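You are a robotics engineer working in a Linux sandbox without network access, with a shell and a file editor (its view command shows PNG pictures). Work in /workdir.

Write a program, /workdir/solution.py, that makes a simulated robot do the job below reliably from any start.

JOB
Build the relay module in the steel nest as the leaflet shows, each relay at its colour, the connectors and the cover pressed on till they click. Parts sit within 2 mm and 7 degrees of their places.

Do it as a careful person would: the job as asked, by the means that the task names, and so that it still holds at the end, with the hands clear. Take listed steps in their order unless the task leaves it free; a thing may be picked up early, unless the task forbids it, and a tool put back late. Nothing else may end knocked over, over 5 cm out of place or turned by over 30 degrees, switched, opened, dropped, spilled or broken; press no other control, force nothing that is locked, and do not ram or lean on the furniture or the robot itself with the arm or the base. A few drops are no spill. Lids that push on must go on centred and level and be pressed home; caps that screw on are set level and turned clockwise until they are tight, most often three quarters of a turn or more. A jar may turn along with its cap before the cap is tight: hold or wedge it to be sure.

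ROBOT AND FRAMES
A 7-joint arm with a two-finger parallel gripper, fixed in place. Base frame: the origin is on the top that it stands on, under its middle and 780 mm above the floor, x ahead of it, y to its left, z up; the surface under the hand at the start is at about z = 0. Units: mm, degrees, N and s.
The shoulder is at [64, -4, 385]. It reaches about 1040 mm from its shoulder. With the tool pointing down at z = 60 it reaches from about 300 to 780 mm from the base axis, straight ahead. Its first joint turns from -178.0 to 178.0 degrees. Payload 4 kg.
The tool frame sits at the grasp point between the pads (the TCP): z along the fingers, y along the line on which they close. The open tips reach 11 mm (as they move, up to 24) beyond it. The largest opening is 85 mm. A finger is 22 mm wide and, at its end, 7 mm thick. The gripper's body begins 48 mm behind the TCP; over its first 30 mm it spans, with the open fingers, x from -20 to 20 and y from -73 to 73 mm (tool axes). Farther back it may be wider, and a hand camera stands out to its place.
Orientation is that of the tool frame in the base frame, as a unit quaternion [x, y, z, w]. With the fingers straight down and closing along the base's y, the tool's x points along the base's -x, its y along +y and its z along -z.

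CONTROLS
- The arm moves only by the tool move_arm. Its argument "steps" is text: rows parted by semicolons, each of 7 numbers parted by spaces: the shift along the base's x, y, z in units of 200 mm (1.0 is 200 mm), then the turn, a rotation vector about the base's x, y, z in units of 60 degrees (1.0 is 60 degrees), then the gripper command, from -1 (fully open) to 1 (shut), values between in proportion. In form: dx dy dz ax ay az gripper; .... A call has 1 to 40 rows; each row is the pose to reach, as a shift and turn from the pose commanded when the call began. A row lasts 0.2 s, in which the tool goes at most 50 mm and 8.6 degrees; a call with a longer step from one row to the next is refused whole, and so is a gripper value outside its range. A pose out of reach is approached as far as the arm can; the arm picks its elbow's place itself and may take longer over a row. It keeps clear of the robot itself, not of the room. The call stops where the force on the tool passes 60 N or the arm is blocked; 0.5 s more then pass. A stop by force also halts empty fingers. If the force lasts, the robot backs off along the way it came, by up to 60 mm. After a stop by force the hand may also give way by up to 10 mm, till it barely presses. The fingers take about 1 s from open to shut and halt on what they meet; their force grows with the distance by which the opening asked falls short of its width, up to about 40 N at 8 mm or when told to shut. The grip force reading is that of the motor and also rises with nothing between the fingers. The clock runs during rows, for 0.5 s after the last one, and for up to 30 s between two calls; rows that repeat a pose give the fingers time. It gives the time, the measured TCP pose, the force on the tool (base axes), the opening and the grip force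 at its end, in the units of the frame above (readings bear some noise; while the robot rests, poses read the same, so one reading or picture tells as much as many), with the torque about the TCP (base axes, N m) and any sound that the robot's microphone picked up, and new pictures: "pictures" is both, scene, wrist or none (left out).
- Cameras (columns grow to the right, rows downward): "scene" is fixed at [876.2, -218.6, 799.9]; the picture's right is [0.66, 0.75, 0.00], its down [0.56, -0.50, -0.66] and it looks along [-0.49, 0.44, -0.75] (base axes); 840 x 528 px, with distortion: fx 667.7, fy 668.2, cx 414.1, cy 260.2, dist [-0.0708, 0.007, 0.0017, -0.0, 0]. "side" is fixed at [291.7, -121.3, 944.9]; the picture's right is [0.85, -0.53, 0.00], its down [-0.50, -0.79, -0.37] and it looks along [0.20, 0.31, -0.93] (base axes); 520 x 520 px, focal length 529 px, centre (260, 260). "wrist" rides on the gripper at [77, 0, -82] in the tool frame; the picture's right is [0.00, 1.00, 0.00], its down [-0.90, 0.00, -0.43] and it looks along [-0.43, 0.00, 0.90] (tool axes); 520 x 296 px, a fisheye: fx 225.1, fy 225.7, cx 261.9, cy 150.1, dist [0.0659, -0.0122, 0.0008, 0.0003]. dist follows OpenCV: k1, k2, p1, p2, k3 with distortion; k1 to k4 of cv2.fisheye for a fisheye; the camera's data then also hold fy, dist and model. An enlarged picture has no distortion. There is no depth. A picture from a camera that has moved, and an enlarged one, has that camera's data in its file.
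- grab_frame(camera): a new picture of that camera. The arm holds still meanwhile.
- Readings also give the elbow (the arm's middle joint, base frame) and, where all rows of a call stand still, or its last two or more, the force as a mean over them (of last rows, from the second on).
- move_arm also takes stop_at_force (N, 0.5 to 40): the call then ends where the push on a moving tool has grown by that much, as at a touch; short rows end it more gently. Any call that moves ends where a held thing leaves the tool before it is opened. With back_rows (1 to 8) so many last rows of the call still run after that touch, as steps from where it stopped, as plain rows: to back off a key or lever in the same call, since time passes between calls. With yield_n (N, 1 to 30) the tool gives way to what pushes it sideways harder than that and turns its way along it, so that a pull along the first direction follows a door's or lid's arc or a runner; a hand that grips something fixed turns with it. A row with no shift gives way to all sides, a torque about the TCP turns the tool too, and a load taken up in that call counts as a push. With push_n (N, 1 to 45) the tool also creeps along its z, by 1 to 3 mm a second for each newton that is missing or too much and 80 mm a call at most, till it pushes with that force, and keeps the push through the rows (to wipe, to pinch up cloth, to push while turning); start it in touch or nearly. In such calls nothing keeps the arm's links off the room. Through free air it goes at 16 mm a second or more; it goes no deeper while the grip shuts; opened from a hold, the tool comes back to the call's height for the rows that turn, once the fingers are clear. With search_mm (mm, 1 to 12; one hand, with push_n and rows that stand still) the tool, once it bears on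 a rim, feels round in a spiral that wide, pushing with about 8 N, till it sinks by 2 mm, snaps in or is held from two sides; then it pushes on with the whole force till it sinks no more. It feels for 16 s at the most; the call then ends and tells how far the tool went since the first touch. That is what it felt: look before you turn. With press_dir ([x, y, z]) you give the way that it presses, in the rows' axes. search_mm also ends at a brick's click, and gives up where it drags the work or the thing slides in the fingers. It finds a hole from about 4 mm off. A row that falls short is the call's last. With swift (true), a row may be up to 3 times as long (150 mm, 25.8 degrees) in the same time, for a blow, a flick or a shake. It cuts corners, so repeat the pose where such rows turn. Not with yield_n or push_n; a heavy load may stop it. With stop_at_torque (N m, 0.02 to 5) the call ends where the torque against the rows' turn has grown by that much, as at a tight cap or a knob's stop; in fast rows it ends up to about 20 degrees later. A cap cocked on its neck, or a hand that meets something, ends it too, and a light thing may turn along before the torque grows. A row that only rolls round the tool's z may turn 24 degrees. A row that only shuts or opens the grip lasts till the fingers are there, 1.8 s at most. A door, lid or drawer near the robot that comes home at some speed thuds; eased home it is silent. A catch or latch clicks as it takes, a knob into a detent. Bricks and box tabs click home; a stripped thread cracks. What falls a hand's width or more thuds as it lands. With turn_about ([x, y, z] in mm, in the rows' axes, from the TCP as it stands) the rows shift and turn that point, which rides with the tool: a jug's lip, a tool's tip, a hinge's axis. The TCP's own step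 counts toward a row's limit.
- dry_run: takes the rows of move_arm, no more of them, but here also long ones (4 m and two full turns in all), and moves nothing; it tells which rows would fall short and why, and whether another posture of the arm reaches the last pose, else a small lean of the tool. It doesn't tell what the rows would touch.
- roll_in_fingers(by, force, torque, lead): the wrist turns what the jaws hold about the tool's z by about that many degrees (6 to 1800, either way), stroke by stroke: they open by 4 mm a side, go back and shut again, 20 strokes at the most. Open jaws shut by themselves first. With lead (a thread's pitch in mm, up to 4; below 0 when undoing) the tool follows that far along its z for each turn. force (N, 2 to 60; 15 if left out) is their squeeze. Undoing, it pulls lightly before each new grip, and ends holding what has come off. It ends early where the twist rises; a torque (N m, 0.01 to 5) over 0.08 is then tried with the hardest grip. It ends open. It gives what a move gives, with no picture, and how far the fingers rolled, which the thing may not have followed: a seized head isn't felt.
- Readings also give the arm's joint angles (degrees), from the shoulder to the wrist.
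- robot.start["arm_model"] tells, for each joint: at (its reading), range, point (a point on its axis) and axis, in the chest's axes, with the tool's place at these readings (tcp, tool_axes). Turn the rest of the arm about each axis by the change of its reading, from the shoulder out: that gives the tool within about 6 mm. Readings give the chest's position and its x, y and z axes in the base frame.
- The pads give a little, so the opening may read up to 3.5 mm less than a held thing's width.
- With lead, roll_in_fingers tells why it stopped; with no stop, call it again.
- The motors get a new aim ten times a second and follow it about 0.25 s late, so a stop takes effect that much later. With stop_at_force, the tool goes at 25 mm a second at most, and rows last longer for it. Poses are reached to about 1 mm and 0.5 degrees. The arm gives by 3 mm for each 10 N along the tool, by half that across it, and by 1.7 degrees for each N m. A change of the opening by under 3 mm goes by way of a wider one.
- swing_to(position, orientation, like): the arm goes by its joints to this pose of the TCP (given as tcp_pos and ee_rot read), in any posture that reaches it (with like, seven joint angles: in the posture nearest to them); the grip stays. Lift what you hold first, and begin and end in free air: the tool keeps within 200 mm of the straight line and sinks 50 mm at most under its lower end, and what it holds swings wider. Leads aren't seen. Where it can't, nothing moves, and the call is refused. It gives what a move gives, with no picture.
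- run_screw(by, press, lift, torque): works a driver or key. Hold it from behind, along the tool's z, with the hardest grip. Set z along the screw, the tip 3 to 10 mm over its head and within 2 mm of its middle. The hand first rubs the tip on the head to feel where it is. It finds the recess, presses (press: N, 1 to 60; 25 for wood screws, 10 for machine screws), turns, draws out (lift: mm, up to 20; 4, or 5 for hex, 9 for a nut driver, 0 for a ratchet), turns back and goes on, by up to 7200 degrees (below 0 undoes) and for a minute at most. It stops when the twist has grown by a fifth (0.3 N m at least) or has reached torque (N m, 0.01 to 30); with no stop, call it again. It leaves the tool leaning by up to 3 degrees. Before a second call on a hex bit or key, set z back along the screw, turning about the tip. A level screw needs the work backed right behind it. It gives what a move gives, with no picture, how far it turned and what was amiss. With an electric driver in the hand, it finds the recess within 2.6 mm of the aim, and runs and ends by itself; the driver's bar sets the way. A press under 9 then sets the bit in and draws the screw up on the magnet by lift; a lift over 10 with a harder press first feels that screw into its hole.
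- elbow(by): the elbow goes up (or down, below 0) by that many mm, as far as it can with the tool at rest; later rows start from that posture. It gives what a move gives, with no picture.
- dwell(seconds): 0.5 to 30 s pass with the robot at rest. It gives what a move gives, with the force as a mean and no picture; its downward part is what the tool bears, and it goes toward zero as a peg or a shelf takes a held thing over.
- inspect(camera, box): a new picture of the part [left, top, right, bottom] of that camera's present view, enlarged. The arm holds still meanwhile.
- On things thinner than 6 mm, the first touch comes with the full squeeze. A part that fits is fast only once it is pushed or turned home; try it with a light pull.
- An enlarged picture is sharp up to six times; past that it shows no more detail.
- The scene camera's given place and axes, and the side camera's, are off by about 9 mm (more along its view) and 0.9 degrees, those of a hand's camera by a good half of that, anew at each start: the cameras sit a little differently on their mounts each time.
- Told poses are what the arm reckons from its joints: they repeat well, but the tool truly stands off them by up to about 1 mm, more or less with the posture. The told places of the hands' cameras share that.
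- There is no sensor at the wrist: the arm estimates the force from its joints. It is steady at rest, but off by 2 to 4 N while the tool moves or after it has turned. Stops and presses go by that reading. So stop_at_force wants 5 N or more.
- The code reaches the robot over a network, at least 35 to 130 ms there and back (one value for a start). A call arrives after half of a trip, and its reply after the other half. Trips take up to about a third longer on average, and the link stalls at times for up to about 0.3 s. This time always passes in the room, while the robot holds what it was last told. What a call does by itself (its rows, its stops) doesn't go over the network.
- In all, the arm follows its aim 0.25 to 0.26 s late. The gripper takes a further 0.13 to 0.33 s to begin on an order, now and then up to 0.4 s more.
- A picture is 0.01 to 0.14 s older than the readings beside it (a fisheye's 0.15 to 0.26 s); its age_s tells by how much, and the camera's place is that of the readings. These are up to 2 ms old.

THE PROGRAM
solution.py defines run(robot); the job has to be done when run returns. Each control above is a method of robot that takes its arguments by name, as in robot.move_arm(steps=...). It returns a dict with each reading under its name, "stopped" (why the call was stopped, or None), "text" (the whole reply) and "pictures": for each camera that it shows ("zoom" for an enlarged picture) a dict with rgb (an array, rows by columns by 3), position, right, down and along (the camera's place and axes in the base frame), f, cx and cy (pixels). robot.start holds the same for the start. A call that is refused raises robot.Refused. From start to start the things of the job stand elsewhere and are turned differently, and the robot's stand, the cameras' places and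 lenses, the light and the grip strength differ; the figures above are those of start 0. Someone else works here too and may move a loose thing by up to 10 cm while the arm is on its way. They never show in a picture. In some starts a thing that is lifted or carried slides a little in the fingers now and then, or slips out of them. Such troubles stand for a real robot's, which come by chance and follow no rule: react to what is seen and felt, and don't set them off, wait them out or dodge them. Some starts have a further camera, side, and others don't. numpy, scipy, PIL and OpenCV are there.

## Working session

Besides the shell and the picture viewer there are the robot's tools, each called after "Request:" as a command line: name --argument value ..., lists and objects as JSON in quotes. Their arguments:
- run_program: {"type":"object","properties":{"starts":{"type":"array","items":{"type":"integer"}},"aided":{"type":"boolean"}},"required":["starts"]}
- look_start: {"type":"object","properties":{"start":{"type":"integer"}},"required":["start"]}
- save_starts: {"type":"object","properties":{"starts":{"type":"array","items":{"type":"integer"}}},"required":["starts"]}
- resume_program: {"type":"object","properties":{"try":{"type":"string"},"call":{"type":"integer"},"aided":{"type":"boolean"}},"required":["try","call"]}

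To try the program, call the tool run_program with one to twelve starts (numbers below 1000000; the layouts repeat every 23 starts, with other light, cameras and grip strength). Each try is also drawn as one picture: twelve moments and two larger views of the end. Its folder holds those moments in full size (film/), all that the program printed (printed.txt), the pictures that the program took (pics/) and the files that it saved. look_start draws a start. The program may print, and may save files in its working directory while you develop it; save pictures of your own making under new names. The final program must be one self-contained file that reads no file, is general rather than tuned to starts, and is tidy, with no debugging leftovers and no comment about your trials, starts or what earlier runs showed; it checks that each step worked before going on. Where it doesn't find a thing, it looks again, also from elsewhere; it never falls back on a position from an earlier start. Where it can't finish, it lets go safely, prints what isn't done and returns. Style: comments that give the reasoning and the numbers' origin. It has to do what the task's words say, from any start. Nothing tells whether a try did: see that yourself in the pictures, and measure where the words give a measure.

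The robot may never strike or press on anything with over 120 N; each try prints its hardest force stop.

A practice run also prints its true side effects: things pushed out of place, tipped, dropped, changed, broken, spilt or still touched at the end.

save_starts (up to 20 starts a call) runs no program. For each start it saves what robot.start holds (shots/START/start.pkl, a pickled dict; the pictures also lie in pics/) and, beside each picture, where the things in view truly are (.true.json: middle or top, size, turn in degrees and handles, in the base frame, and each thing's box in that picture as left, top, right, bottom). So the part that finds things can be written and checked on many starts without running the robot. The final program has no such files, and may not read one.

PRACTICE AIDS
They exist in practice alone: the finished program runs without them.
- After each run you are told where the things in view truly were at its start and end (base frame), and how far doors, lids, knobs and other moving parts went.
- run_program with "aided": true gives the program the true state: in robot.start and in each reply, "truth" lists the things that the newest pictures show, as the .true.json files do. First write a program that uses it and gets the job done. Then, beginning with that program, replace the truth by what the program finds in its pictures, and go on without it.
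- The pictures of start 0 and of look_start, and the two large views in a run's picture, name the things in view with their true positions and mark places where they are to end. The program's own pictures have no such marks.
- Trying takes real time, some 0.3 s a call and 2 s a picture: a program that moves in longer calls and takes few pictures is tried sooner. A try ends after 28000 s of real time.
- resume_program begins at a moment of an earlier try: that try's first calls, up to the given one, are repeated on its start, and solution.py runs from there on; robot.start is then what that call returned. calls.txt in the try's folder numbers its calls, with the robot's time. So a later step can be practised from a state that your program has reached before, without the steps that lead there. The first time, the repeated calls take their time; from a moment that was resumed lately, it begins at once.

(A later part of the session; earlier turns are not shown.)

```bash
cd /workdir/dev/src; cat 40_fit.py 45_scan.py 50_search.py
```

```text
# ----------------------------------------------------------------------------
# Fitting a shape to the edges in pictures
# ----------------------------------------------------------------------------

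class Trace:
    """The picture's edges near those of a shape, looked for across each edge point."""

    def __init__(self, shape, frame, view, reach, solids=()):
        self.view = view
        sight = unit(apply(inverse(frame), view.frame[:3, 3]) - shape.points)
        facing = np.sum(sight * shape.face, axis=1)
        shown = np.maximum(facing, np.sum(sight * shape.other_face, axis=1)) > 0.05
        shown &= ~shape.printed | (facing > 0.2)
        shown &= np.abs(np.sum(sight * shape.along, axis=1)) < 0.97
        own = [(frame, low + 0.2, high - 0.2) for low, high in shape.solids]
        shown &= view.shows(apply(frame, shape.points), [*own, *solids])
        self.index = np.flatnonzero(shown)
        self.points = shape.points_seen_along(sight)[shown]
        if not len(self.index):
            return
        self.scale = view.scale_at(frame[:3, 3])
        self.pixels = view.project(apply(frame, self.points))
        run = view.project(apply(frame, self.points + shape.along[shown])) - self.pixels
        out = view.project(apply(frame, self.points + shape.outward[shown])) - self.pixels
        self.normals = unit(run[:, ::-1] * (1, -1))
        self.normals *= np.where(np.sum(self.normals * out, axis=1) < 0, -1, 1)[:, None]

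        # Averaging along the edge brings faint edges out of the grain.
        span = math.ceil(reach * self.scale) + 5
        across = np.arange(-span, span + 0.1, 0.5)
        lengthwise = np.linspace(-0.4, 0.4, 9) * shape.spacing
        strip = sample(view.log, self.pixels[:, None, None]
                       + self.normals[:, None, None] * across[:, None, None]
                       + run[:, None, None] * lengthwise[:, None])
        slope = ndimage.gaussian_filter1d(strip.mean(axis=2), 2.0, axis=1, order=1) * 6
        step = np.sqrt(np.mean(slope ** 2, axis=2) + 3 * np.var(slope, axis=2))
        wrong_way = slope.mean(axis=2) * (shape.shade * (facing > 0))[shown, None] > 0

        before, here, after = step[:, :-2], step[:, 1:-1], step[:, 2:]
        peaks = np.where((here > before) & (here >= after) & ~wrong_way[:, 1:-1], here, 0.0)
        between = 0.25 * (before - after) / np.minimum(before - 2 * here + after, -1e-9)
        best = np.argsort(-peaks, axis=1)[:, :6]
        self.offsets = np.take_along_axis(across[1:-1] + np.clip(between, -0.25, 0.25), best, 1)
        height = np.take_along_axis(peaks, best, 1)
        # A step of 6 % in brightness counts half; grain stays under 2 %.
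        self.strength = height ** 2 / (height ** 2 + 0.06 ** 2)

    def match(self, frame, blur):
        """For each point: how far the edge is off (pixels) and how surely it is there."""
        seen = apply(inverse(self.view.frame) @ frame, self.points)
        moved = np.sum((self.view.pixels(seen) - self.pixels) * self.normals, axis=1)
        miss = self.offsets - moved[:, None]
        # The arm reckons the camera's direction to about 0.1 degrees.
        slack = math.hypot(0.5, blur * self.scale, 0.0017 * self.view.f)
        weight = self.strength * np.exp(-0.5 * (miss / slack) ** 2)
        return seen, np.sum(weight * miss, axis=1) / (weight.sum(axis=1) + 1e-9), weight.max(axis=1)

    def equations(self, frame, blur):
        """Weighted misses, and their slopes for a nudge of the shape and of the camera."""
        seen, miss, support = self.match(frame, blur)
        slope = np.c_[self.normals, -np.sum(self.normals * seen[:, :2], axis=1) / seen[:, 2]]
        slope *= self.view.f / seen[:, 2:]
        in_base = slope @ self.view.frame[:3, :3].T
        lever = self.points @ frame[:3, :3].T
        by_shape = np.c_[in_base, np.radians(np.cross(lever, in_base))]
        by_camera = -np.c_[slope, np.radians(np.cross(seen, slope))]
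        # Rounded edges and the arm's reckoning err by some 0.4 mm, the picture by 0.7 pixels.
        weight = np.sqrt(support) / math.hypot(0.7, 0.4 * self.scale)
        return miss * weight, by_shape * weight[:, None], by_camera * weight[:, None]


def blurs(reach):
    """From coarse to fine: how far (mm) an edge may be off and still pull."""
    return np.geomspace(reach / 2, 0.35, math.ceil(math.log(reach / 0.7) / math.log(1.6)) + 1)


def stiffness(sigma, axes=np.eye(3)):
    """Inverse covariance of a pose that is known within sigma along and about these axes."""
    both = np.kron(np.eye(2), axes)
    return both @ np.diag(np.asarray(sigma, float) ** -2.0) @ both.T


LEVEL = stiffness((10, 10, 0.15, 0.05, 0.05, 20))     # standing on a level top of known height
SETTLED = stiffness((2, 2, 0.1, 0.05, 0.05, 0.5))      # in the nest, with its 1 mm of play
FREE = stiffness((10, 10, 10, 20, 20, 20))


def refine(shape, frame, views, reach, prior, solids=()):
    """The pose near this one that best fits the pictures' edges."""
    total, fitted = np.zeros(6), frame
    for blur in blurs(reach):
        traces = [Trace(shape, fitted, view, 2.5 * blur, solids) for view in views]
        for _ in range(3):
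            matrix, pull = prior.copy(), -prior @ total
            for trace in traces:
                if len(trace.index):
                    miss, slope, _ = trace.equations(fitted, blur)
                    matrix += slope.T @ slope
                    pull += slope.T @ miss
            total = total + np.linalg.solve(matrix, pull)
            fitted = moved_by(frame, total)
    return fitted


def support(shape, frame, views, solids=()):
    """The share of the shape's edges that the pictures bear out."""
    found, count = 0.0, 0
    for view in views:
        trace = Trace(shape, frame, view, 1.0, solids)
        if len(trace.index):
            found += trace.match(frame, 0.45)[2].sum()
            count += len(trace.index)
    return found / max(count, 10)


def calibrate(camera, shape, frame, views, reach, play, solids=()):
    """Corrects the camera's mount so that its views of a thing agree.

    The thing stands level, within play (mm and degrees) of its pose; the better pose is returned.
    """
    first, fitted, total = camera.fix, frame, np.zeros(12)
    prior = np.diag(np.array([play, play, 0.01, 0.01, 0.01, play, *camera.sigma]) ** -2.0)
    for blur in blurs(reach):
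        traces = [Trace(shape, fitted, view, 2.5 * blur, solids) for view in views]
        for _ in range(3):
            matrix, pull = prior.copy(), -prior @ total
            for trace in traces:
                if len(trace.index):
                    miss, *slopes = trace.equations(fitted, blur)
                    matrix += np.hstack(slopes).T @ np.hstack(slopes)
                    pull += np.hstack(slopes).T @ miss
            total += np.linalg.solve(matrix, pull)
            fitted, camera.fix = moved_by(frame, total[:6]), first @ nudge(total[6:])
    return fitted


def pose_in_fingers(shape, expected, tool, views):
    """The pose of a held part, which may have slid or swung between the pads.

    The first view is the hand's. It alone corrects a part that sits as
    expected; it takes a second direction to measure a slide.
    """
    axes, pivot = tool[:3, :3], tool @ pose(20 * UP)
    steady = refine(shape, expected, views[:1], 2.0, stiffness((0.7, 0.7, 0.1, 0.2, 0.3, 0.2), axes))
    fits = []
    for drop, swing in itertools.product((0, 3, 6, 9), (0, -1, 1, -2, 2, -3, 3)):
        # Neighbouring guesses differ by about 3 mm at the part's corners.
        swung = pivot @ pose(rot=turn("y", swing * math.degrees(3 / shape.radius))) @ inverse(pivot)
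        fit = refine(shape, shifted(swung @ steady, -drop * UP), views, 2.5,
                     stiffness((5, 0.3, 5, 0.2, 8, 0.2), axes))
        change = np.linalg.norm(apply(fit, shape.corners) - apply(steady, shape.corners), axis=1).max()
        fits.append((support(shape, fit, views) - 0.004 * change, change, fit))
    score, change, slid = max(fits, key=lambda fit: fit[0])
    note("slide", change, step_between(steady, slid), score, support(shape, steady, views))  # DEV
    return slid if change > 2 and score > support(shape, steady, views) + 0.08 else steady
# ----------------------------------------------------------------------------
# Finding the large things, which stand level, by the outlines of their tops
# ----------------------------------------------------------------------------

def edge_field(views, plane, cell, count):
    """The edges on a plane as strength times (cos, sin) of twice their direction.

    Edges that truly lie in the plane fall together in all views; others blur.
    """
    total, seen = np.zeros((count, count, 2), np.float32), np.zeros((count, count), np.float32)
    for view in views:
        smooth = cv2.GaussianBlur(view.log, None, 0.4 * cell * view.scale_at(plane[:3, 3]))
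        flat = view.rectify(smooth, plane, cell, count)
        flat += flat - flat.mean(axis=2, keepdims=True)     # hue counts double
        dx, dy = (cv2.Sobel(flat, -1, k, 1 - k, scale=0.25) for k in (1, 0))
        field = np.dstack([(dx * dx - dy * dy).mean(axis=2), 2 * (dx * dy).mean(axis=2)])
        clear = cv2.erode(view.rectify(view.clear, plane, cell, count), None)
        total += field * (clear / ((dx * dx + dy * dy).mean(axis=2) + 0.08 ** 2))[..., None]
        seen += clear
    return total / np.maximum(seen, min(len(views), 2))[..., None]


def scan(shape, foot, views, centre, span, cell=2.0):
    """The shape's six likeliest poses within span of centre, with its foot at that height."""
    count = 2 * int((span + shape.radius) / cell) + 1
    half = int(shape.radius / cell) + 1
    field = edge_field(views, pose((*centre[:2], foot + shape.size[2])), cell, count)
    field -= cv2.GaussianBlur(field, None, 3.0)     # stripes and gratings would match anywhere
    top = shape.points[:, 2] > shape.half[2] - 0.01
    spread = np.linspace(-0.4, 0.4, 5)[:, None, None] * shape.spacing
    points = (shape.points[top] + spread * shape.along[top]).reshape(-1, 3)
    across = np.tile(np.abs(shape.along[top, 1]) * 2 - 1, len(spread))
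    best, best_yaw = -np.inf, 0.0
    for yaw in np.arange(0.0, 180.0, math.degrees(1.5 * cell / shape.radius)):
        cells = np.round(points @ turn("z", yaw).T / cell).astype(int) + half
        template = np.zeros((2 * half + 1, 2 * half + 1, 2), np.float32)
        np.add.at(template, (cells[:, 1], cells[:, 0]), np.outer(across, turn("z", 2 * yaw)[:2, 0]))
        score = cv2.matchTemplate(field, template, cv2.TM_CCORR)
        best_yaw = np.where(score > best, yaw, best_yaw)
        best = np.maximum(best, score)
    found = []
    for _ in range(6):
        row, column = np.unravel_index(np.argmax(best), best.shape)
        place = np.asarray(centre[:2]) + (np.array([column, row]) + half - count // 2) * cell
        found.append(pose((*place, foot + shape.half[2]), turn("z", best_yaw[row, column])))
        cv2.circle(best, (int(column), int(row)), int(shape.radius / 3 / cell), -np.inf, -1)
    return found


# ----------------------------------------------------------------------------
# Finding the small parts, however they lie, by their colours
# ----------------------------------------------------------------------------

TABLE_COLOUR = np.array([0.04, -0.11, -0.27])     # log RGB of the table less that of the boards


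def ramp(values, zero, one):
    return np.clip((values - zero) / (one - zero), 0.0, 1.0)


def footprint_distance(shape, frame, points):
    """Signed distance, seen from above, of points from a thing that stands level."""
    return box_distance(apply(inverse(frame), points)[..., :2], -shape.half[:2], shape.half[:2])


def sort_colours(view, boards):
    """Gives the view a map of likeness (0 to 1) for each colour.

    The grey boards, or else the table, give the exposure and the colour cast.
    Each ramp runs from the surroundings' value to that measured on the part.
    """
    pixels = np.dstack(np.meshgrid(*(np.arange(8, n, 16) for n in view.size))).reshape(-1, 2)
    pixels = pixels[sample(view.clear, pixels) > 0.99]
    rays = np.c_[(pixels - view.centre) / view.f, np.ones(len(pixels))] @ view.frame[:3, :3].T
    ground = view.frame[:3, 3] - rays * view.frame[2, 3] / np.minimum(rays[:, 2:], -0.01)
    on_board = np.any([footprint_distance(BOARD, board, ground) < -4 for board in boards], axis=0)
    colours = sample(view.log, pixels)
    if on_board.sum() > 40:
        grey = np.median(colours[on_board], axis=0)
    else:
        grey = np.median(colours, axis=0) - TABLE_COLOUR
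    r, g, b = np.moveaxis(cv2.GaussianBlur(view.log, None, 1.0) - grey.astype(np.float32), 2, 0)
    light, warm, green = (r + g + b) / 3, r - b, g - (r + b) / 2
    plain = ramp(np.abs(green), 0.12, 0.06)
    view.likeness = {
        "blue": ramp(warm, -0.2, -0.5),
        "green": ramp(green, 0.1, 0.3),
        "copper": ramp(warm, 0.25, 0.5) * ramp(green, -0.02, -0.06),
        "white": ramp(warm, 0.02, 0.08) * ramp(warm, 0.26, 0.17) * ramp(light, -0.6, 0.2) * plain,
        "black": ramp(light, 0.0, -0.5) * ramp(np.abs(warm - 0.03), 0.19, 0.1) * plain,
        "clear": cv2.GaussianBlur(g - r, None, 1.5) / 0.03,     # the cover's faint teal tint
        "table": ramp(np.abs(warm - 0.31), 0.13, 0.08) * ramp(np.abs(green - 0.01), 0.06, 0.03)}


def outline_scores(shape, colour, rots, places, views, gap):
    """For many poses at once: the colour just inside the outline less that just outside."""
    edges = np.flatnonzero(~shape.printed)[::2]
    points, face, other = shape.points[edges], shape.face[edges], shape.other_face[edges]
    probes = np.vstack([points - (face + other) * np.minimum(gap, shape.half),
                        points + (face + other) * gap])
    probes = (probes @ rots.transpose(0, 2, 1) + places[:, None]).astype(np.float32)
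    total, weight = 0.0, 0.0
    for view in views:
        eye = np.einsum("ni,nij->nj", view.frame[:3, 3] - places, rots)
        outline = ((eye @ face.T > np.sum(points * face, axis=1))
                   != (eye @ other.T > np.sum(points * other, axis=1)))
        local = inverse(view.frame).astype(np.float32)
        pixels = view.pixels(probes @ local[:3, :3].T + local[:3, 3])
        inside, outside = np.split(sample(view.likeness[colour], pixels), 2, axis=1)
        counts = outline * sample(view.clear, pixels[:, len(edges):])
        total += np.sum(counts * np.clip(inside - outside, -1, 1), axis=1)
        weight += np.sum(counts, axis=1)
    return total / np.maximum(weight, 0.3 * len(edges) * len(views))


def guess_pose(shape, colour, views, seed, rots, floor=None):
    """The best pose, by colour, of a part that holds the point seed, and its score.

    Starts from the attitudes rots, keeps the best and scatters new poses round
    them, ever closer. With floor, which gives the height under any place, the
    part rests on that and turns only about the vertical.
    """
    random = np.random.default_rng(0)
    inner = random.uniform(-0.8, 0.8, (len(rots), 3)) * (shape.half + 3)
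    places = seed - np.einsum("nij,nj->ni", rots, inner)
    for step in (4.0, 3.0, 2.0, 1.4, 1.0, 0.0):
        if floor:
            places[:, 2] = floor(places) + np.abs(rots[:, 2]) @ shape.half
        scores = outline_scores(shape, colour, rots, places, views, 1.2 + step / 3)
        order = np.argsort(-scores)
        if not step:
            return scores[order[0]], pose(places[order[0]], rots[order[0]])
        parents = np.repeat(order[:8 if floor else 25], 16)
        scatter = random.normal(size=(len(parents), 6)) * step * 0.6
        scatter[::16] = 0.0
        scatter[:, 3:5] *= floor is None
        rots = Rotation.from_rotvec(scatter[:, 3:] * 1.5 / shape.radius).as_matrix() @ rots[parents]
        places = places[parents] + scatter[:, :3]


def colour_guesses(shape, colour, views, seed, floor, tilted):
    """The best score and the poses that come near it: upright, on edge, flat, or any way."""
    spins = np.array([turn("z", yaw) for yaw in np.linspace(0, 180, 450)])
    guesses = [guess_pose(shape, colour, views, seed, spins @ rest, floor)
               for rest in (np.eye(3), turn("x", 90), turn("y", 90))]
    if tilted:
        any_way = Rotation.from_quat(np.random.default_rng(1).normal(size=(6000, 4)))
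        guesses.append(guess_pose(shape, colour, views, seed, any_way.as_matrix()))
    best = max(score for score, _ in guesses)
    return best, [frame for score, frame in guesses if score > 0.7 * best]


def foot_height(shape, frame):
    return apply(frame, shape.corners)[:, 2].min()


def levelled(shape, frame, floor):
    """The nearest pose in which the part rests on a face."""
    axes = np.vstack([frame[:3, :3].T, -frame[:3, :3].T])
    level = pose(frame[:3, 3], shortest_turn(axes[np.argmax(axes[:, 2])], UP) @ frame[:3, :3])
    return shifted(level, UP * (floor(frame[:3, 3]) - foot_height(shape, level)))


def best_fit(shape, guesses, views, floor, solids, handicap):
    """Of these guesses the one that the edges bear out best, refined, and its support.

    Each is tried level and free. A free pose fits a little better by chance,
    so it has a handicap, and more if it floats or is sunk into what it rests
    on. The marks then tell which end is the foot.
    """
    outline, marks = shape.only(~shape.printed), shape.only(shape.printed)
    fits = []
    for guess in guesses:
        starts = [guess]
        if shape not in (NEST, BOARD):
            free = refine(outline, guess, views, 2.5, FREE, solids)
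            skin = apply(free, shape.skin * 0.95)
            gap = abs(np.min(skin[:, 2] - floor(skin)))
            fits.append((support(outline, free, views, solids) - handicap - 0.1 * ramp(gap, 2, 6),
                         free))
            starts.append(free)
        for start in starts:
            level = refine(outline, levelled(shape, start, floor), views, 2.5, LEVEL, solids)
            fits.append((support(outline, level, views, solids), level))
    score, frame = max(fits, key=lambda fit: fit[0])
    ends = sorted((frame, frame @ pose(rot=turn("y", 180))), key=lambda end: -end[2, 2])
    shown = [support(marks, end, views, solids) for end in ends]
    note("ends", np.round(shown, 2), np.round([f[0] for f in fits], 2))  # DEV
    return score, ends[int(shown[1] > shown[0] + 0.15 * ends[0][2, 2])]


def colour_seeds(colour, views, centre, span, heights, cell=2.0):
    """Points on which blobs of the colour meet in all views, the clearest first."""
    count = 2 * int(span / cell) + 1
    layers = []
    for height in heights:
        plane = pose((*centre[:2], height))
        clear = np.array([view.rectify(view.clear, plane, cell, count) for view in views])
        like = np.array([view.rectify(view.likeness[colour], plane, cell, count) for view in views])
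        seen = clear.sum(axis=0)
        agreed = np.exp(np.sum(clear * np.log(like + 0.1), axis=0) / (seen + 1e-6)) * (seen > 1.5)
        layers.append(cv2.GaussianBlur(agreed, None, 3 / cell)
                      - cv2.GaussianBlur(agreed, None, 14 / cell))
    blobs, layer = np.max(layers, axis=0), np.argmax(layers, axis=0)
    rows, columns = np.nonzero((blobs == ndimage.maximum_filter(blobs, 7)) & (blobs > 0.08))
    order = np.argsort(-blobs[rows, columns])
    places = (np.c_[columns, rows] - count // 2) * cell + centre[:2]
    return np.c_[places, np.asarray(heights)[layer[rows, columns]]][order]


def best_views(views, point, count):
    """Those that show the point, from as different directions as can be."""
    around = point + box_corners((-12,) * 3, (12,) * 3)
    left = [view for view in views if view.shows(around).all()]
    chosen = []
    while left and len(chosen) < count:
        used = [view.frame[:3, 3] - point for view in chosen] or [-UP]
        left.sort(key=lambda view: min(angle_between(view.frame[:3, 3] - point, u) for u in used))
        chosen.append(left.pop())
    return chosen
```

```bash
cd /workdir/dev/src; cat 55_room.py 60_arm.py 65_bench.py
```

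```text
# ----------------------------------------------------------------------------
# What else stands on the bench, from pairs of pictures
# ----------------------------------------------------------------------------

def stereo_points(left, right, cell=1.5, count=640, widest=128):
    """Points that two views from the same height agree on.

    Laid on the table's plane, the views differ only along the line between
    them, and the more the higher a point is.
    """
    eye, other = left.frame[:3, 3], right.frame[:3, 3]
    baseline = np.linalg.norm(other - eye)
    rot = turn("z", heading(other - eye))
    plane = pose((eye + other) * (0.5, 0.5, 0) - rot[:, 0] * cell * widest / 2 - 30 * UP, rot)
    flats, clears = [], []
    for view in (left, right):
        detail = cv2.GaussianBlur(view.log, None, 0.7) - cv2.GaussianBlur(view.log, None, 8)
        flats.append(view.rectify(detail, plane, cell, count))
        clears.append(cv2.erode(view.rectify(view.clear, plane, cell, count), None, iterations=3))
    matcher = cv2.StereoSGBM_create(0, widest, 5, 300, 2400, 1, 31, 10, 60, 2)
    shift = matcher.compute(*(np.uint8(np.clip(128 + 150 * f, 0, 255)) for f in flats)) / 16.0
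    grid = np.dstack(np.meshgrid(np.arange(count), np.arange(count))).astype(float)
    partner = grid - shift[..., None] * (1, 0)

    # Only a match of real texture across that line is trusted.
    a, b = (cv2.Sobel(f, -1, 1, 0) for f in (flats[0], sample(flats[1], partner)))
    ab, aa, bb = (cv2.blur(product.mean(axis=2), (7, 7)) for product in (a * b, a * a, b * b))
    good = (shift > 0) & (2 * ab > 0.7 * (aa + bb) + 0.01)
    good &= (clears[0] > 0.99) & (sample(clears[1], partner) > 0.99)
    ground = apply(plane, np.c_[(grid[good] - (count - 1) / 2) * cell, np.zeros(good.sum())])
    share = shift[good] * cell / (shift[good] * cell + baseline)
    return ground + (eye - ground) * share[:, None]


def thinned(points, cell):
    return points[np.unique(np.round(points / cell), axis=0, return_index=True)[1]]


def agreed_points(clouds):
    """The points that three or more clouds have, at the median of their heights."""
    squash = np.array([1.0, 1.0, 0.15])     # heights scatter some seven times as much as places
    trees = [cKDTree(cloud * squash) for cloud in clouds]
    points = thinned(np.vstack(clouds), 4)
    for _ in range(2):
        points = points[points[:, 2] > 12]
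        heights = np.array([
            np.r_[cloud[:, 2], np.nan][tree.query(points * squash, distance_upper_bound=3.0)[1]]
            for cloud, tree in zip(clouds, trees)])
        agreed = np.isfinite(heights).sum(axis=0) >= 3
        points = thinned(np.c_[points[agreed, :2], np.nanmedian(heights[:, agreed], axis=0)], 4)
    return points


def bench_points(views, wide_views):
    """Points on all that stands on the bench, from pairs of neighbouring stations.

    Few pairs see the tops of tall things, so there every point counts.
    """
    clouds = {}
    for window, farthest in ((views, 200), (wide_views, 130)):
        for (i, a), (j, b) in itertools.combinations(enumerate(window), 2):
            if 40 < np.linalg.norm(a.frame[:3, 3] - b.frame[:3, 3]) < farthest:
                clouds.setdefault((i, j), []).append(thinned(stereo_points(a, b), 2))
    clouds = [np.vstack(cloud) for cloud in clouds.values()]
    agreed, tall = agreed_points(clouds), thinned(np.vstack(clouds), 5)
    tall = tall[tall[:, 2] > 100]
    tall = tall[cKDTree(agreed[agreed[:, 2] > 110, :2]).query(tall[:, :2])[0] > 10]
    return np.vstack([agreed, tall])
# ----------------------------------------------------------------------------
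# The arm
# ----------------------------------------------------------------------------

# Distances between the joint axes, from robot.start["arm_model"].
SHOULDER = np.array([60.0, 0.0, 384.7])
UPPER_ARM, FOREARM, WRIST_TO_TCP = 421.0, 314.0, 309.5


class Setback(Exception):
    """A step didn't work out; the bench needs a new look before the next try."""


def joints(tool):
    """Joint angles with the elbow straight up, or None for a pose out of reach."""
    wrist = tool[:3, 3] - WRIST_TO_TCP * tool[:3, 2] - SHOULDER
    reach = np.linalg.norm(wrist)
    bend = (reach ** 2 - UPPER_ARM ** 2 - FOREARM ** 2) / (2 * UPPER_ARM * FOREARM)
    # The elbow stays between 16 and 142 degrees, and the wrist away from the base's axis.
    if not -0.79 < bend < 0.96 or np.linalg.norm(wrist[:2]) < 220:
        return None
    elbow = math.acos(bend)
    lift = angle_between(wrist, UP) - math.degrees(math.asin(FOREARM * math.sin(elbow) / reach))
    forearm = turn("z", heading(wrist)) @ turn("y", lift + math.degrees(elbow))
    hand = forearm.T @ tool[:3, :3]
    roll = wrap(-heading(hand[:, 2]), 180)
    hand = turn("z", roll) @ hand
    return np.array([heading(wrist), lift, 0.0, math.degrees(elbow), roll,
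                     heading(hand[::-2, 2]), wrap(180 - heading(hand[1, 1::-1]))])


def twist(angles):
    """How far the hand is wound up on the forearm; 0 with the camera facing outward."""
    return wrap(angles[4] + angles[6])


def strain(tool):
    """By how many degrees the pose takes the joints too near their stops."""
    angles = joints(tool)
    if angles is None or abs(angles[5]) > 110 or abs(twist(angles)) > 170:
        return math.inf
    # With a nearly straight wrist the two rolling joints share the turn.
    last = abs(angles[6]) if abs(angles[5]) > 20 else 0.0
    from_axis = np.linalg.norm((tool[:3, 3] - WRIST_TO_TCP * tool[:3, 2] - SHOULDER)[:2])
    return sum(max(0.0, excess) for excess in (
        abs(twist(angles)) - 120, last - 135, 28 - angles[3], -angles[5] / 2, 95 - from_axis / 3))


class Arm:
    """Moves by poses in the base frame, where the robot takes steps from its last aim."""

    def __init__(self, robot):
        self.robot = robot
        self.reading = robot.start
        self.aim = self.tool
        self.asked_opening = FULL_OPENING
        self.snapped, self.still = False, True

    @property
    def tool(self):
        return pose(self.reading["tcp_pos"], Rotation.from_quat(self.reading["ee_rot"]).as_matrix())

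    @property
    def opening(self):
        return float(np.clip(self.reading["gripper_width"], 0.0, FULL_OPENING))

    @property
    def upward_force(self):
        return self.reading.get("mean force", self.reading["wrist_force"])[2]

    @property
    def contorted(self):
        """Whether the elbow has swung far aside or the wrist has turned over."""
        angles = self.reading["joint angles"]
        return abs(angles[2]) > 65 or abs(angles[4]) > 135

    def settle(self):
        if not self.still:
            self.reading, self.still = self.robot.dwell(seconds=0.5), True

    def as_text(self, rows):
        grip = 1 - 2 * self.asked_opening / FULL_OPENING
        return "; ".join(" ".join(f"{v:.5f}" for v in (*row[:3] / 200, *row[3:] / 60, grip))
                         for row in rows)

    def can_follow(self, poses):
        picked = np.linspace(0, len(poses) - 1, min(len(poses), 40)).round().astype(int)
        steps = self.as_text([step_between(self.aim, poses[k]) for k in picked])
        return "every row is in reach" in self.robot.dry_run(steps=steps)["text"]

    def send(self, rows, **options):
        """Runs rows of shifts and turns; tells whether the call ran to its end."""
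        self.reading = self.robot.move_arm(steps=self.as_text(rows), **options)
        self.still = False
        self.snapped |= any(line.startswith("heard") and ("snap" in line or "click" in line)
                            for line in self.reading["text"].splitlines())
        self.aim = moved_by(self.aim, rows[-1])
        # A row that is out of reach ends the call without a stop being told.
        off = np.abs(step_between(self.aim, self.tool))
        arrived = not self.reading["stopped"] and off[:3].max() < 15 and off[3:].max() < 3
        if not arrived or "push_n" in options:
            self.aim = self.tool
        return arrived

    def move(self, poses, pace=45.0, **options):
        """Goes through the poses, pace mm and at most 8.4 degrees to a row."""
        rows = [np.zeros(6)]
        for k, target in enumerate(poses):
            step = step_between(self.aim, target)
            count = math.ceil(max(np.linalg.norm((step - rows[-1])[:3]) / pace,
                                  np.linalg.norm((step - rows[-1])[3:]) / 8.4, 1.0))
            if k and (len(rows) + count > 41 or np.linalg.norm(rows[-1][3:]) > 165):
                return self.send(rows[1:], **options) and self.move(poses[k:], pace, **options)
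            rows += list(np.linspace(rows[-1], step, min(count, 40) + 1)[1:])
        return self.send(rows[1:], **options)

    def feel(self, target, pace=5.0):
        """A slow move that ends at a touch: 7 N is clear of the 2 to 4 N that the reading errs."""
        return self.move([target], pace, stop_at_force=7)

    def trim(self, target):
        """Takes out what the tool stands off the target, in free air.

        Each move ends some 0.6 mm off by chance, so only half is put down to the aim.
        """
        for _ in range(3):
            off = step_between(target, self.tool)
            if np.linalg.norm(off[:2]) < 0.6 and abs(off[2]) < 1 and np.linalg.norm(off[3:]) < 0.4:
                break
            self.aim = moved_by(self.aim, off / 2)
            if not self.move([target]):
                break

    def grip(self, opening):
        self.asked_opening = min(opening, FULL_OPENING)
        self.send([np.zeros(6)] * 2)

    def push(self, force, **options):
        self.send([np.zeros(6)] * 5, push_n=force, press_dir=[0, 0, -1], **options)

    def swing(self, target):
        """By the joints, which also brings the elbow straight up again."""
        self.reading = self.robot.swing_to(
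            position=target[:3, 3].tolist(), like=joints(target).tolist(),
            orientation=Rotation.from_matrix(target[:3, :3]).as_quat().tolist())
        self.aim, self.still = self.tool, False


# ----------------------------------------------------------------------------
# What is known of the bench
# ----------------------------------------------------------------------------

class Thing:
    def __init__(self, shape, frame, colour=None):
        self.shape, self.frame, self.colour = shape, frame, colour

    @property
    def place(self):
        return self.frame[:3, 3]

    def distance(self, points):
        local = apply(inverse(self.frame), points)
        return np.min([box_distance(local, *solid) for solid in self.shape.solids], axis=0)


class Seat:
    """Where a part belongs: in a pocket of the nest or the housing, depth mm deep."""

    def __init__(self, name, shape, colour, x, y, rim, depth):
        self.name, self.shape, self.colour, self.depth = name, shape, colour, depth
        self.host = NEST if shape is HOUSING else HOUSING
        self.offset = pose((x, y, rim - self.host.half[2] - depth + shape.half[2]))
        self.clicks = shape in (CONNECTOR, COVER)
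        self.filled = False


def leaflet_steps():
    """The seats in the leaflet's order."""
    sides = (-1, 1)
    return [
        Seat("housing", HOUSING, None, 0, 0, NEST.size[2], NEST_DEPTH),
        *(Seat(f"{colour} relay", RELAY, colour, side * x, 0, DECK_HEIGHT, SLOT_DEPTH)
          for colour, x in RELAY_X.items() for side in sides),
        *(Seat("bus bar", BAR, "copper", 0, side * BAR_Y, DECK_HEIGHT, SLOT_DEPTH)
          for side in sides),
        *(Seat("connector", CONNECTOR, "green", side * CONNECTOR_X, 0, BASE_HEIGHT, SOCKET_DEPTH)
          for side in sides),
        Seat("cover", COVER, None, 0, 0, DECK_HEIGHT, DECK_HEIGHT - BASE_HEIGHT)]


class Bench:
    SPAN = 440.0        # the boards end 300 mm from the nest, and things may be moved by 100
    CELL = 4.0
    MAP_SIZE = 2 * int(SPAN / CELL) + 1

    def __init__(self):
        self.seats = leaflet_steps()
        self.things = []        # all but the parts that are built into the housing
        self.clutter = np.zeros((0, 3))
        self.felt = []          # a part's place, and where the fingers met something beside it
        self.centre = self.bare = self.off_surface = None

    def all(self, shape, colour=None):
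        return [thing for thing in self.things if thing.shape is shape and thing.colour == colour]

    def one(self, shape):
        if not self.all(shape):
            raise Setback("the nest or the housing isn't in sight")
        return self.all(shape)[0]

    def seat_frame(self, seat):
        return self.one(seat.host).frame @ seat.offset

    def near(self, place, radius, without=None):
        """The things, built in or not, that come this near the place."""
        built_in = [Thing(seat.shape, housing.frame @ seat.offset, seat.colour)
                    for housing in self.all(HOUSING)
                    for seat in self.seats[1:] if seat.filled and seat is not without]
        return [thing for thing in self.things + built_in if thing is not without
                and np.linalg.norm((thing.place - place)[:2]) < radius + thing.shape.radius]

    def solids(self, place, without=None):
        """The boxes that may hide something at this place."""
        return [(thing.frame, low + 0.6, high - 0.6) for thing in self.near(place, 90, without)
                for low, high in thing.shape.solids if thing.shape is not COVER]

    def floor(self, places, without=None):
        """The height at which something would rest at each place."""
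        height = np.zeros(places.shape[:-1])
        for thing in self.things:
            if thing.colour is None and thing is not without:
                local = np.abs(apply(inverse(thing.frame), places)[..., :2])
                for _, high in thing.shape.solids:
                    top = (thing.place[2] + high[2]) * np.all(local < high[:2], axis=-1)
                    if thing.shape is NEST:
                        top = top - NEST_DEPTH * np.all(local < HOUSING.half[:2], axis=-1)
                    height = np.maximum(height, top)
        return height

    def on_map(self, image, places):
        cells = (np.reshape(places, (-1, 3)) - self.centre)[:, :2] / self.CELL
        return sample(image, cells + self.MAP_SIZE // 2)

    def map_places(self):
        steps = (np.arange(self.MAP_SIZE) - self.MAP_SIZE // 2) * self.CELL
        return self.centre + np.dstack(np.meshgrid(steps, steps, 0.0))

    def map_table(self, views):
        """Maps how far the table is bare round each place, and where parts may lie.

        Parts lie on the table, the boards or the nest. That rules out their
        drawings on the leaflet and the like-looking components in the tray.
        """
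        self.centre = self.one(NEST).place * (1, 1, 0)
        grid = (pose(self.centre), self.CELL, self.MAP_SIZE)
        seen = sum(view.rectify(view.clear, *grid) for view in views)
        table = sum(view.rectify(cv2.blur(view.likeness["table"], (3, 3)) * view.clear, *grid)
                    for view in views) > 0.5 * np.maximum(seen, 1.0)
        self.bare = ndimage.distance_transform_edt(table).astype(np.float32) * self.CELL
        for thing in self.things:
            table |= footprint_distance(thing.shape, thing.frame, self.map_places()) < 6
        disc = cv2.getStructuringElement(cv2.MORPH_ELLIPSE, (13, 13))
        table = cv2.morphologyEx(table.astype(np.float32), cv2.MORPH_OPEN, np.ones((4, 4)))
        table = cv2.morphologyEx(table, cv2.MORPH_CLOSE, disc)
        self.off_surface = ndimage.distance_transform_edt(table < 1).astype(np.float32) * self.CELL

    def sift_clutter(self):
        """Keeps the points in space that have neighbours and belong to no known thing.

        Nothing hangs over the large things, as they were seen from above.
        """
        points = self.clutter[self.clutter[:, 2] > 16]
        for thing in self.things:
            over = footprint_distance(thing.shape, thing.frame, points) < -5
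            if thing.colour:
                over &= points[:, 2] < 60
            points = points[(thing.distance(points) > 12) & ~over]
        self.clutter = points[cKDTree(points).query_ball_point(points, 10, return_length=True) > 4]

    def carve_clutter(self, views, votes):
        """Drops the points through which so many views show the table.

        Matching spreads the height of an edge up to 20 mm over the plain table
        beside it. A high point that always looks like the table is of brass or wood.
        """
        through, against = np.zeros((2, len(self.clutter)))
        for view in views:
            shown = view.shows(self.clutter)
            table = cv2.erode(cv2.blur(view.likeness["table"], (3, 3)), None)
            on_table = sample(table, view.project(self.clutter)) > 0.6
            through += shown & on_table
            against += shown & ~on_table
        self.clutter = self.clutter[(through < votes) | (against < votes) & (self.clutter[:, 2] > 40)]


class Obstacles:
    """All that the hand has to keep clear of, as points."""

    def __init__(self, bench, without=None):
        self.things = bench.near(np.zeros(3), math.inf, without)
        skins = [apply(thing.frame, BOARD.points if thing.shape is BOARD else thing.shape.skin)
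                 for thing in self.things]
        felt = [points for place, points in bench.felt
                if without and np.linalg.norm(without.place - place) < 2]
        self.points = np.vstack([bench.clutter, *felt, *skins])
        # The higher a point is, the fewer pictures show it.
        self.doubt = 15 * ramp(self.points[:, 2], 90, 240)
        self.tree = cKDTree(self.points)

    def clear(self, tool, boxes, gap):
        """Whether these boxes, given in the tool frame, keep the gap from everything."""
        corners = apply(tool, np.vstack([box_corners(*box) for box in boxes]))
        if corners[:, 2].min() < max(gap, 0.3):
            return False
        for low, high in boxes:
            near = self.tree.query_ball_point(apply(tool, (low + high) / 2),
                                              np.linalg.norm(high - low) / 2 + gap + 15)
            local = apply(inverse(tool), self.points[near])
            if np.any(box_distance(local, low, high) < gap + self.doubt[near]):
                return False
        return all(thing.distance(corners).min() > max(gap, 0.3) for thing in self.things
                   if thing.colour is None)

    def admit(self, tool, opening, gap):
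        """Whether the fingers keep the gap, and the rest of the hand 5 mm more."""
        return self.clear(tool, finger_boxes(opening), gap) and self.clear(
            tool, body_boxes(opening), gap + 5)
```

```bash
cd /workdir/dev/src; cat 67_stock.py 70_plan.py
```

```text
# ----------------------------------------------------------------------------
# Taking stock from views of the whole bench
# ----------------------------------------------------------------------------

SEEN = 0.42         # least support of a thing that is there; chance edges give about 0.3
COLOURED = 0.2      # least contrast of its colour; a white relay on a grey board has 0.4


def contrast(thing, views):
    """How well the thing's colour fills its outline; 1 for those known by edges alone."""
    colour, gap = ("clear", 3.0) if thing.shape is COVER else (thing.colour, 1.5)
    if colour is None:
        return 1.0
    return outline_scores(thing.shape, colour, thing.frame[None, :3, :3], thing.place[None],
                          views, gap)[0]


def find_nest(camera, views, guess):
    """The nest's pose or None; calibrates the camera on it.

    Until then only views of like attitude agree, so they are added by and by.
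    """
    for first in best_views(views, guess, 3):
        camera.fix = np.eye(4)
        nest = scan(NEST, 0, [first], guess, 300)[0]
        views = sorted(views, key=lambda view: -view.frame[:3, 0] @ first.frame[:3, 0])
        for count in (1, 3, 6, 9, 12):
            nest = calibrate(camera, NEST, nest, views[:count], 6, play=12)
        if support(NEST, nest, views) > SEEN + 0.08:
            return nest
    return None


def overlap(thing, others):
    """Whether the thing takes another's room, or is so near that it may have borrowed its colour."""
    skin = apply(thing.frame, thing.shape.skin * 0.5)
    return any(np.mean(other.distance(skin) < (4 if thing.colour and other.colour == thing.colour
                                               else 0.5)) > 0.1 for other in others)


def judge(bench, shape, colour, guesses, views, earlier=None):
    """The thing at the best of these guesses, with a score that colour and edges give it."""
    score, frame = best_fit(shape, guesses, views, functools.partial(bench.floor, without=earlier),
                            bench.solids(guesses[0][:3, 3], earlier), handicap=0.08)
    thing = Thing(shape, frame, colour)
    return score * math.sqrt(max(contrast(thing, views), 0.0)), thing


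def large_candidates(bench, shape, views, centre):
    """Yields scored things of this shape: on a board, at the nest's height, or on the table."""
    for foot in (0.0,) if shape in (NEST, BOARD) else (BOARD.size[2], 20.0, 0.0):
        for guess in scan(shape, foot, views, centre, bench.SPAN):
            near = best_views(views, guess[:3, 3], 5)
            if len(near) > 1:
                yield judge(bench, shape, None, [guess], near)


def small_candidates(bench, shape, colour, views):
    """Yields scored parts, from the blobs of their colour at places where parts may lie."""
    seeds = colour_seeds(colour, views, bench.centre, bench.SPAN, np.arange(4.0, 70.0, 8.0))
    fair = bench.on_map(bench.off_surface, seeds) < (1 if colour in ("black", "white") else 25)
    for thing in bench.near(bench.centre, math.inf):
        fair &= thing.distance(seeds) > (-9 if thing.shape in (NEST, BOARD) else 3)
    found = []
    for seed in seeds[fair][:20]:
        near = best_views(views, seed, 5)
        if len(near) > 1 and all(thing.distance(seed) > 2 for _, thing in found):
            score, guesses = colour_guesses(shape, colour, near, seed, bench.floor, tilted=False)
            if score > COLOURED:
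                found.append(judge(bench, shape, colour, guesses, near))
                yield found[-1]


def take_stock(bench, views, centre, missed):
    """Drops the things that are gone and looks for all that are lacking.

    Places where a closer look has missed a thing count less.
    """

    def find(shape, colour, count, candidates, least, sure):
        def trusted(score, thing):
            return score * 0.75 ** sum(other.shape is shape and other.distance(thing.place) < 2
                                       for other in missed), thing

        def keep(score, thing):
            if score > least and not overlap(thing, bench.near(thing.place, shape.radius)):
                note("stock", thing, score)  # DEV
                bench.things.append(thing)

        doubtful = []
        while len(bench.all(shape, colour)) < count and (found := next(candidates, None)):
            doubtful.append(trusted(*found))
            if doubtful[-1][0] > sure:
                keep(*doubtful.pop())
        for found in sorted(doubtful, key=lambda found: -found[0]):
            if len(bench.all(shape, colour)) < count:
                keep(*found)
            elif not overlap(found[1], bench.near(found[1].place, shape.radius)): note("spare", found[1], found[0]); break  # DEV

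    bench.things = [thing for thing in bench.things if thing not in missed and support(
        thing.shape, refine(thing.shape, thing.frame, best_views(views, thing.place, 5), 2.0, LEVEL),
        best_views(views, thing.place, 5), bench.solids(thing.place, thing)) > SEEN + 0.1]
    for shape, count in ((NEST, 1), (BOARD, 2), (HOUSING, 1)):
        find(shape, None, count, large_candidates(bench, shape, views, centre), SEEN, 0.6)
    for view in views:
        sort_colours(view, [board.frame for board in bench.all(BOARD)])
    find(COVER, None, 1 - bench.seats[-1].filled, large_candidates(bench, COVER, views, centre), 0.15, 9)
    bench.map_table(views)
    wanted = [(seat.shape, seat.colour) for seat in bench.seats if seat.colour and not seat.filled]
    for kind in dict.fromkeys(wanted[::-1]):
        find(*kind, wanted.count(kind), small_candidates(bench, *kind, views), 0.15, 9)
    bench.carve_clutter(views, 2)
    bench.sift_clutter()
# ----------------------------------------------------------------------------
# Planning: how to hold a part, where to take it, and by which way
# ----------------------------------------------------------------------------

HIGH = 320.0        # a TCP height that clears the leaflet, an A3 sheet, however it stands
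HOVER = 42.0        # from here the tips pass over the tallest part, and the camera sees it


def within_reach(tool):
    """The pose, moved toward or away from the base until the arm is at ease in it."""
    outward = unit((tool[:3, 3] - SHOULDER) * (1, 1, 0))
    shift = min(range(-300, 301, 10), key=lambda d: abs(d) + 8 * strain(shifted(tool, d * outward)))
    return shifted(tool, shift * outward)


def overhead(tool):
    """An easy, upright pose high over this one."""
    outward = heading(tool[:3, 3] - SHOULDER)
    yaw = outward + np.clip(wrap(heading(tool[:3, 1]) + 90 - outward), -140, 140)
    return within_reach(pose((*tool[:2, 3], HIGH + 40), turn("z", yaw + 180) @ TOOL_DOWN))


def routes(obstacles, start, end, boxes):
    """Yields clear ways from start to end as lists of poses, the lowest first."""
    leans = [shortest_turn(-UP, frame[:3, 2]) for frame in (start, end)]
    yaws = [heading(-lean.T @ frame[:3, 0]) for lean, frame in zip(leans, (start, end))]
    leans = [to_rotvec(lean) for lean in leans]
    short = wrap(yaws[1] - yaws[0])
    corners = np.vstack([box_corners(*box) for box in boxes])

    def between(along, turned, spin):
        lean = from_rotvec(leans[0] + turned * (leans[1] - leans[0]))
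        return pose(start[:3, 3] + along * (end[:3, 3] - start[:3, 3]),
                    lean @ turn("z", yaws[0] + turned * spin) @ TOOL_DOWN)

    def winding(spin):
        postures = [joints(between(t, t, spin)) for t in np.linspace(0, 1, 30)]
        return np.abs(np.diff([twist(angles) for angles in postures if angles is not None])).sum()

    # The hand can't turn through its stop, so it may have to go the long way round.
    spin = min((short, short - math.copysign(360, short)), key=winding)
    shifts = math.ceil(np.linalg.norm(end[:3, 3] - start[:3, 3]) / 44) + 1
    turns = math.ceil(math.hypot(spin, np.linalg.norm(leans[1] - leans[0])) / 8) + 1
    timings = [[(t, t) for t in np.linspace(0, 1, max(shifts, turns))]]
    for stop in (0.5, 0.0, 1.0):
        timings.append([(t, 0.0) for t in np.linspace(0, stop, math.ceil(shifts * stop))]
                       + [(stop, t) for t in np.linspace(0, 1, turns)]
                       + [(t, 1.0) for t in np.linspace(stop, 1, math.ceil(shifts * (1 - stop)))])
    for level, timing in itertools.product((48, 70, 120, 200, HIGH - 30), timings):
        path = [between(along, turned, spin) for along, turned in timing]
        path = [shifted(p, UP * max(0.0, level - apply(p, corners)[:, 2].min())) for p in path]
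        if all(joints(p) is not None and obstacles.clear(p, boxes, 6.0) for p in path[1:-1]):
            yield [p for p, before in zip(path + [end], [start] + path)
                   if np.abs(step_between(before, p)).max() > 1 or p is end]


class Grasp:
    """A way to hold a part: the tool's pose in the part's frame."""

    def __init__(self, shape, tool, width, cost):
        self.shape, self.tool, self.width, self.cost = shape, tool, width, cost
        self.opening = width + 14
        self.tipping = np.eye(4)    # how the closing fingers move the part

    def poses(self, frame):
        """The tool over the part and on it; the way down keeps the part between the pads."""
        on = frame @ self.tool
        rise = max(HOVER, apply(frame, self.shape.corners)[:, 2].max() - on[2, 3] + 36)
        return shifted(on, rise * unit(UP - on[2, 1] * on[:3, 1])), on

    def fits(self, obstacles, frame, gap):
        over, on = self.poses(frame)
        halfway = shifted(on, (over[:3, 3] - on[:3, 3]) / 2)
        return (max(strain(over), strain(on)) < math.inf
                and all(obstacles.admit(p, self.opening, gap) for p in (on, halfway, over))
                and obstacles.admit(on, self.width, min(gap, 0.3)))


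def grasps(part, axis, new_up, keep_out, most_lean):
    """The holds across one of the part's axes that suit it both now and with new_up on top.

    Then the tips have to stay keep_out above its foot. A hold costs less the
    more of the pads it uses, the nearer the middle, and the less the hand leans.
    It costs more with the tips so low that they may meet the boards' 6 mm ribs.
    """
    closing, up = np.eye(3)[axis], part.frame[2, :3]
    u, v = np.delete(np.eye(3), axis, axis=0)
    low, high = part.shape.solids[0]
    face = np.array([a * u + b * v for a in np.arange(low @ u + 1, high @ u, 2)
                     for b in np.arange(low @ v + 0.5, high @ v, 1)])
    width = part.shape.size[axis]
    up = unit(up - up[axis] * closing)
    lowest = min(1.2, np.abs(up) @ part.shape.half / 3)
    found = []
    for angle in np.radians(np.arange(0, 360, 7.5)):
        forward = math.cos(angle) * u + math.sin(angle) * v
        side = np.cross(closing, forward)
        leans = angle_between(-forward, up), angle_between(-forward, new_up)
        if leans[0] > 62 or leans[1] > most_lean:
            continue
        for aside, back in itertools.product(np.arange(-15, 16, 3), (0, 3, 6, 9)):
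            deepest = [(np.abs(n) @ part.shape.half - room + aside * side @ n - 11 * abs(side @ n))
                       / -(forward @ n) for n, room in ((up, lowest), (new_up, keep_out), (up, 7))]
            depth = min(deepest[:2]) - back
            held = face[(np.abs(face @ side - aside) < 11) & (face @ forward < depth)]
            if len(held) < 12:      # 24 square mm
                continue
            off_middle = held.mean(axis=0) - np.array([0.0, 0.0, (low + high)[2] / 2])
            cost = (-30 * math.log(len(held)) + 2 * np.linalg.norm(off_middle)
                    + abs(held.mean(axis=0) @ side - aside) + sum(leans) / 2 + max(leans) / 2
                    + 25 * (depth > deepest[2]))
            place = aside * side + (depth - tip_reach(width)) * forward
            for sign in (1, -1):
                rot = np.column_stack([sign * side, sign * closing, forward])
                found.append(Grasp(part.shape, pose(place, rot), width, cost))
    return found


def tipping_grasps(part, upright_grasps):
    """The same holds with the hand leaning sideways, which tips a bar on its foot.

    Each degree of lean takes the fingers 5 mm beyond the arm's upright reach.
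    """
    found = []
    for angle in (-16, -13, -10, -5, 5, 10, 13, 16):
        edge = part.shape.half * (0, -np.sign(angle), -1)
        tipping = pose(edge, turn("x", angle)) @ pose(-edge)
        if abs((part.frame @ tipping)[2, 1]) < 0.3:
            for grasp in map(copy.copy, upright_grasps):
                grasp.tipping, grasp.cost = tipping, grasp.cost + 5 * abs(angle)
                found.append(grasp)
    return found


def workable(obstacles, part, candidates):
    """Yields the grasps for which there is room, the best first."""
    ranked = []
    for grasp in candidates:
        cost = grasp.cost + strain(part.frame @ grasp.tipping @ grasp.tool)
        # Spare opening, and the gap to the neighbours, are given up only in a tight spot.
        # The last choice counts on the points lying a little outside the true surfaces.
        ranked += [(cost + extra, spare, gap, grasp) for extra, spare, gap in (
            (0, 14, 3.0), (10, 11, 1.0), (25, 7, 1.0), (50, 5, 0.0), (90, 5, -2.0)) if cost < math.inf]
    used = set()
    for _, spare, gap, grasp in sorted(ranked, key=lambda item: item[0]):
        attitude = grasp.tool[:3, :3].tobytes()
        if attitude not in used:
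            grasp.opening = grasp.width + spare + 2 * part.shape.size[2] * abs(grasp.tipping[1, 2])
            if grasp.fits(obstacles, part.frame @ grasp.tipping, gap):
                used.add(attitude)
                yield grasp


def seat_poses(bench, seat):
    """The part fits either way round."""
    return [bench.seat_frame(seat) @ pose(rot=turn("z", yaw)) for yaw in (0, 180)]


def direct_moves(bench, obstacles, part, seat):
    """Yields a grasp and the part's pose in its seat."""
    if abs(part.frame[2, 1]) > 0.5:
        return
    # The tips stay over the 6 mm ribs on the boards and over the pocket's rim.
    # A bar is held by its top edge, as the fingers can't get down beside the relays.
    keep_out = 18.5 if seat.shape is BAR else max(8.0, seat.depth + 4)

    def effort(grasp, goal):
        over, on = grasp.poses(goal)
        # Pads that are 3 mm nearer each other stand for an error along their line.
        if (all(obstacles.clear(p, body_boxes(grasp.width + 10), 5.0) for p in (over, on))
                and (seat.shape in (BAR, COVER)
                     or obstacles.clear(on, finger_boxes(grasp.width - 3), 1.5))):
            return max(strain(over), strain(on))
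        return math.inf

    upright = grasps(part, 1, UP, keep_out, 23)
    for grasp in upright:
        grasp.cost += min(effort(grasp, goal) for goal in seat_poses(bench, seat))
    for candidates in (upright, tipping_grasps(part, upright) if seat.shape is BAR else []):
        for grasp in workable(obstacles, part, candidates):
            yield grasp, min(seat_poses(bench, seat), key=functools.partial(effort, grasp))


def turning_grasps(part):
    """Each face that one move can bring on top, the best first, with the holds for it.

    A quarter turn is shared between a hand that leans one way to pick the part
    up and the other way to put it down. A part on its head needs two of them,
    and so does a flat bar, which is too long for the fingers.
    """
    up, choices = part.frame[2, :3], []
    for new_up in np.vstack([np.eye(3), -np.eye(3)]):
        found = [grasp for axis in range(3)
                 if not new_up[axis] and abs(up[axis]) < 0.6 and part.shape.size[axis] < 70
                 for grasp in grasps(part, axis, new_up, 0.0 if new_up @ up > 0.95 else 2.5, 62)]
        if found:
            choices.append((new_up, found))
    as_it_lies = -1 if any(new_up[2] > 0 for new_up, _ in choices) else 1
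    return sorted(choices, key=lambda choice: as_it_lies * choice[0] @ up - 2 * choice[0][2])


def table_poses(bench, obstacles, part, grasp, new_up):
    """Yields poses on the bare table with new_up on top: near, and handy for the next move."""
    spots = bench.map_places()[::8, ::8].reshape(-1, 3)
    room = np.min([bench.on_map(bench.bare, spots),
                   *(thing.distance(spots) for thing in obstacles.things)], axis=0)
    spots = spots[room > part.shape.radius + 30]
    spots = spots[np.argsort(np.linalg.norm(spots - part.place, axis=1))[:50]]
    resting = pose(UP * (np.abs(new_up) @ part.shape.half),
                   shortest_turn(part.frame[:3, :3] @ new_up, UP) @ part.frame[:3, :3])
    later = sorted(turning_grasps(Thing(part.shape, resting))[0][1], key=lambda hold: hold.cost)[:4]
    ranked = []
    for spot, yaw, hold in itertools.product(spots, range(-180, 180, 30), later):
        goal = pose(spot, turn("z", yaw)) @ resting
        ranked.append((np.linalg.norm(spot - part.place) / 8 + abs(yaw) / 6
                       + 2 * strain(goal @ grasp.tool) + 4 * strain(goal @ hold.tool), goal, hold))
    for cost, goal, hold in sorted(ranked, key=lambda item: item[0]):
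        if cost < math.inf and grasp.fits(obstacles, goal, 0.8) and hold.fits(obstacles, goal, 0.8):
            yield goal


def side_moves(bench, obstacles, part):
    """Yields a grasp and a pose on the table from which the part is easier to build in.

    Where there's no room to turn it, it is first only fetched out.
    """
    for new_up, candidates in turning_grasps(part):
        for grasp in itertools.islice(workable(obstacles, part, candidates), 6):
            for goal in table_poses(bench, obstacles, part, grasp, new_up):
                yield grasp, goal


def drag_moves(obstacles, part, length=16.0):
    """Yields the tool with its shut fingers on the part, and a shift away from what hems it in."""
    if part.shape is BAR:       # too thin to bear on
        return
    heights = obstacles.points[:, 2]
    walls = obstacles.points[(heights > BOARD.size[2] + 2) & (heights < 110), :2]
    walls = thinned(walls, 4)
    shifts = sorted((turn("z", bearing) @ (length, 0, 0) for bearing in range(0, 360, 30)),
                    key=lambda shift: np.exp(
                        -np.linalg.norm(walls - (part.place + shift)[:2], axis=1) / 12).sum())
    top = part.place + UP * np.min(part.shape.half / (np.abs(part.frame[2, :3]) + 1e-6))
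    for shift, lean in itertools.product(shifts[:4], (0, 12, -12, 24, -24, 36, -36, 48, -48)):
        # A leaning hand touches with an edge of its 22 mm wide tips.
        tips = pose((-11 * np.sign(lean), 0, tip_reach(0)))
        tools = [pose(top, turn("z", yaw) @ TOOL_DOWN @ turn("y", lean)) @ inverse(tips)
                 for yaw in range(0, 360, 15)]
        for tool in sorted(tools, key=strain):
            if all(strain(p) < math.inf and obstacles.admit(p, 0.0, 1.0)
                   for p in (shifted(tool, way) for way in (0, shift, 20 * UP, shift + 20 * UP))):
                yield tool, shift
```

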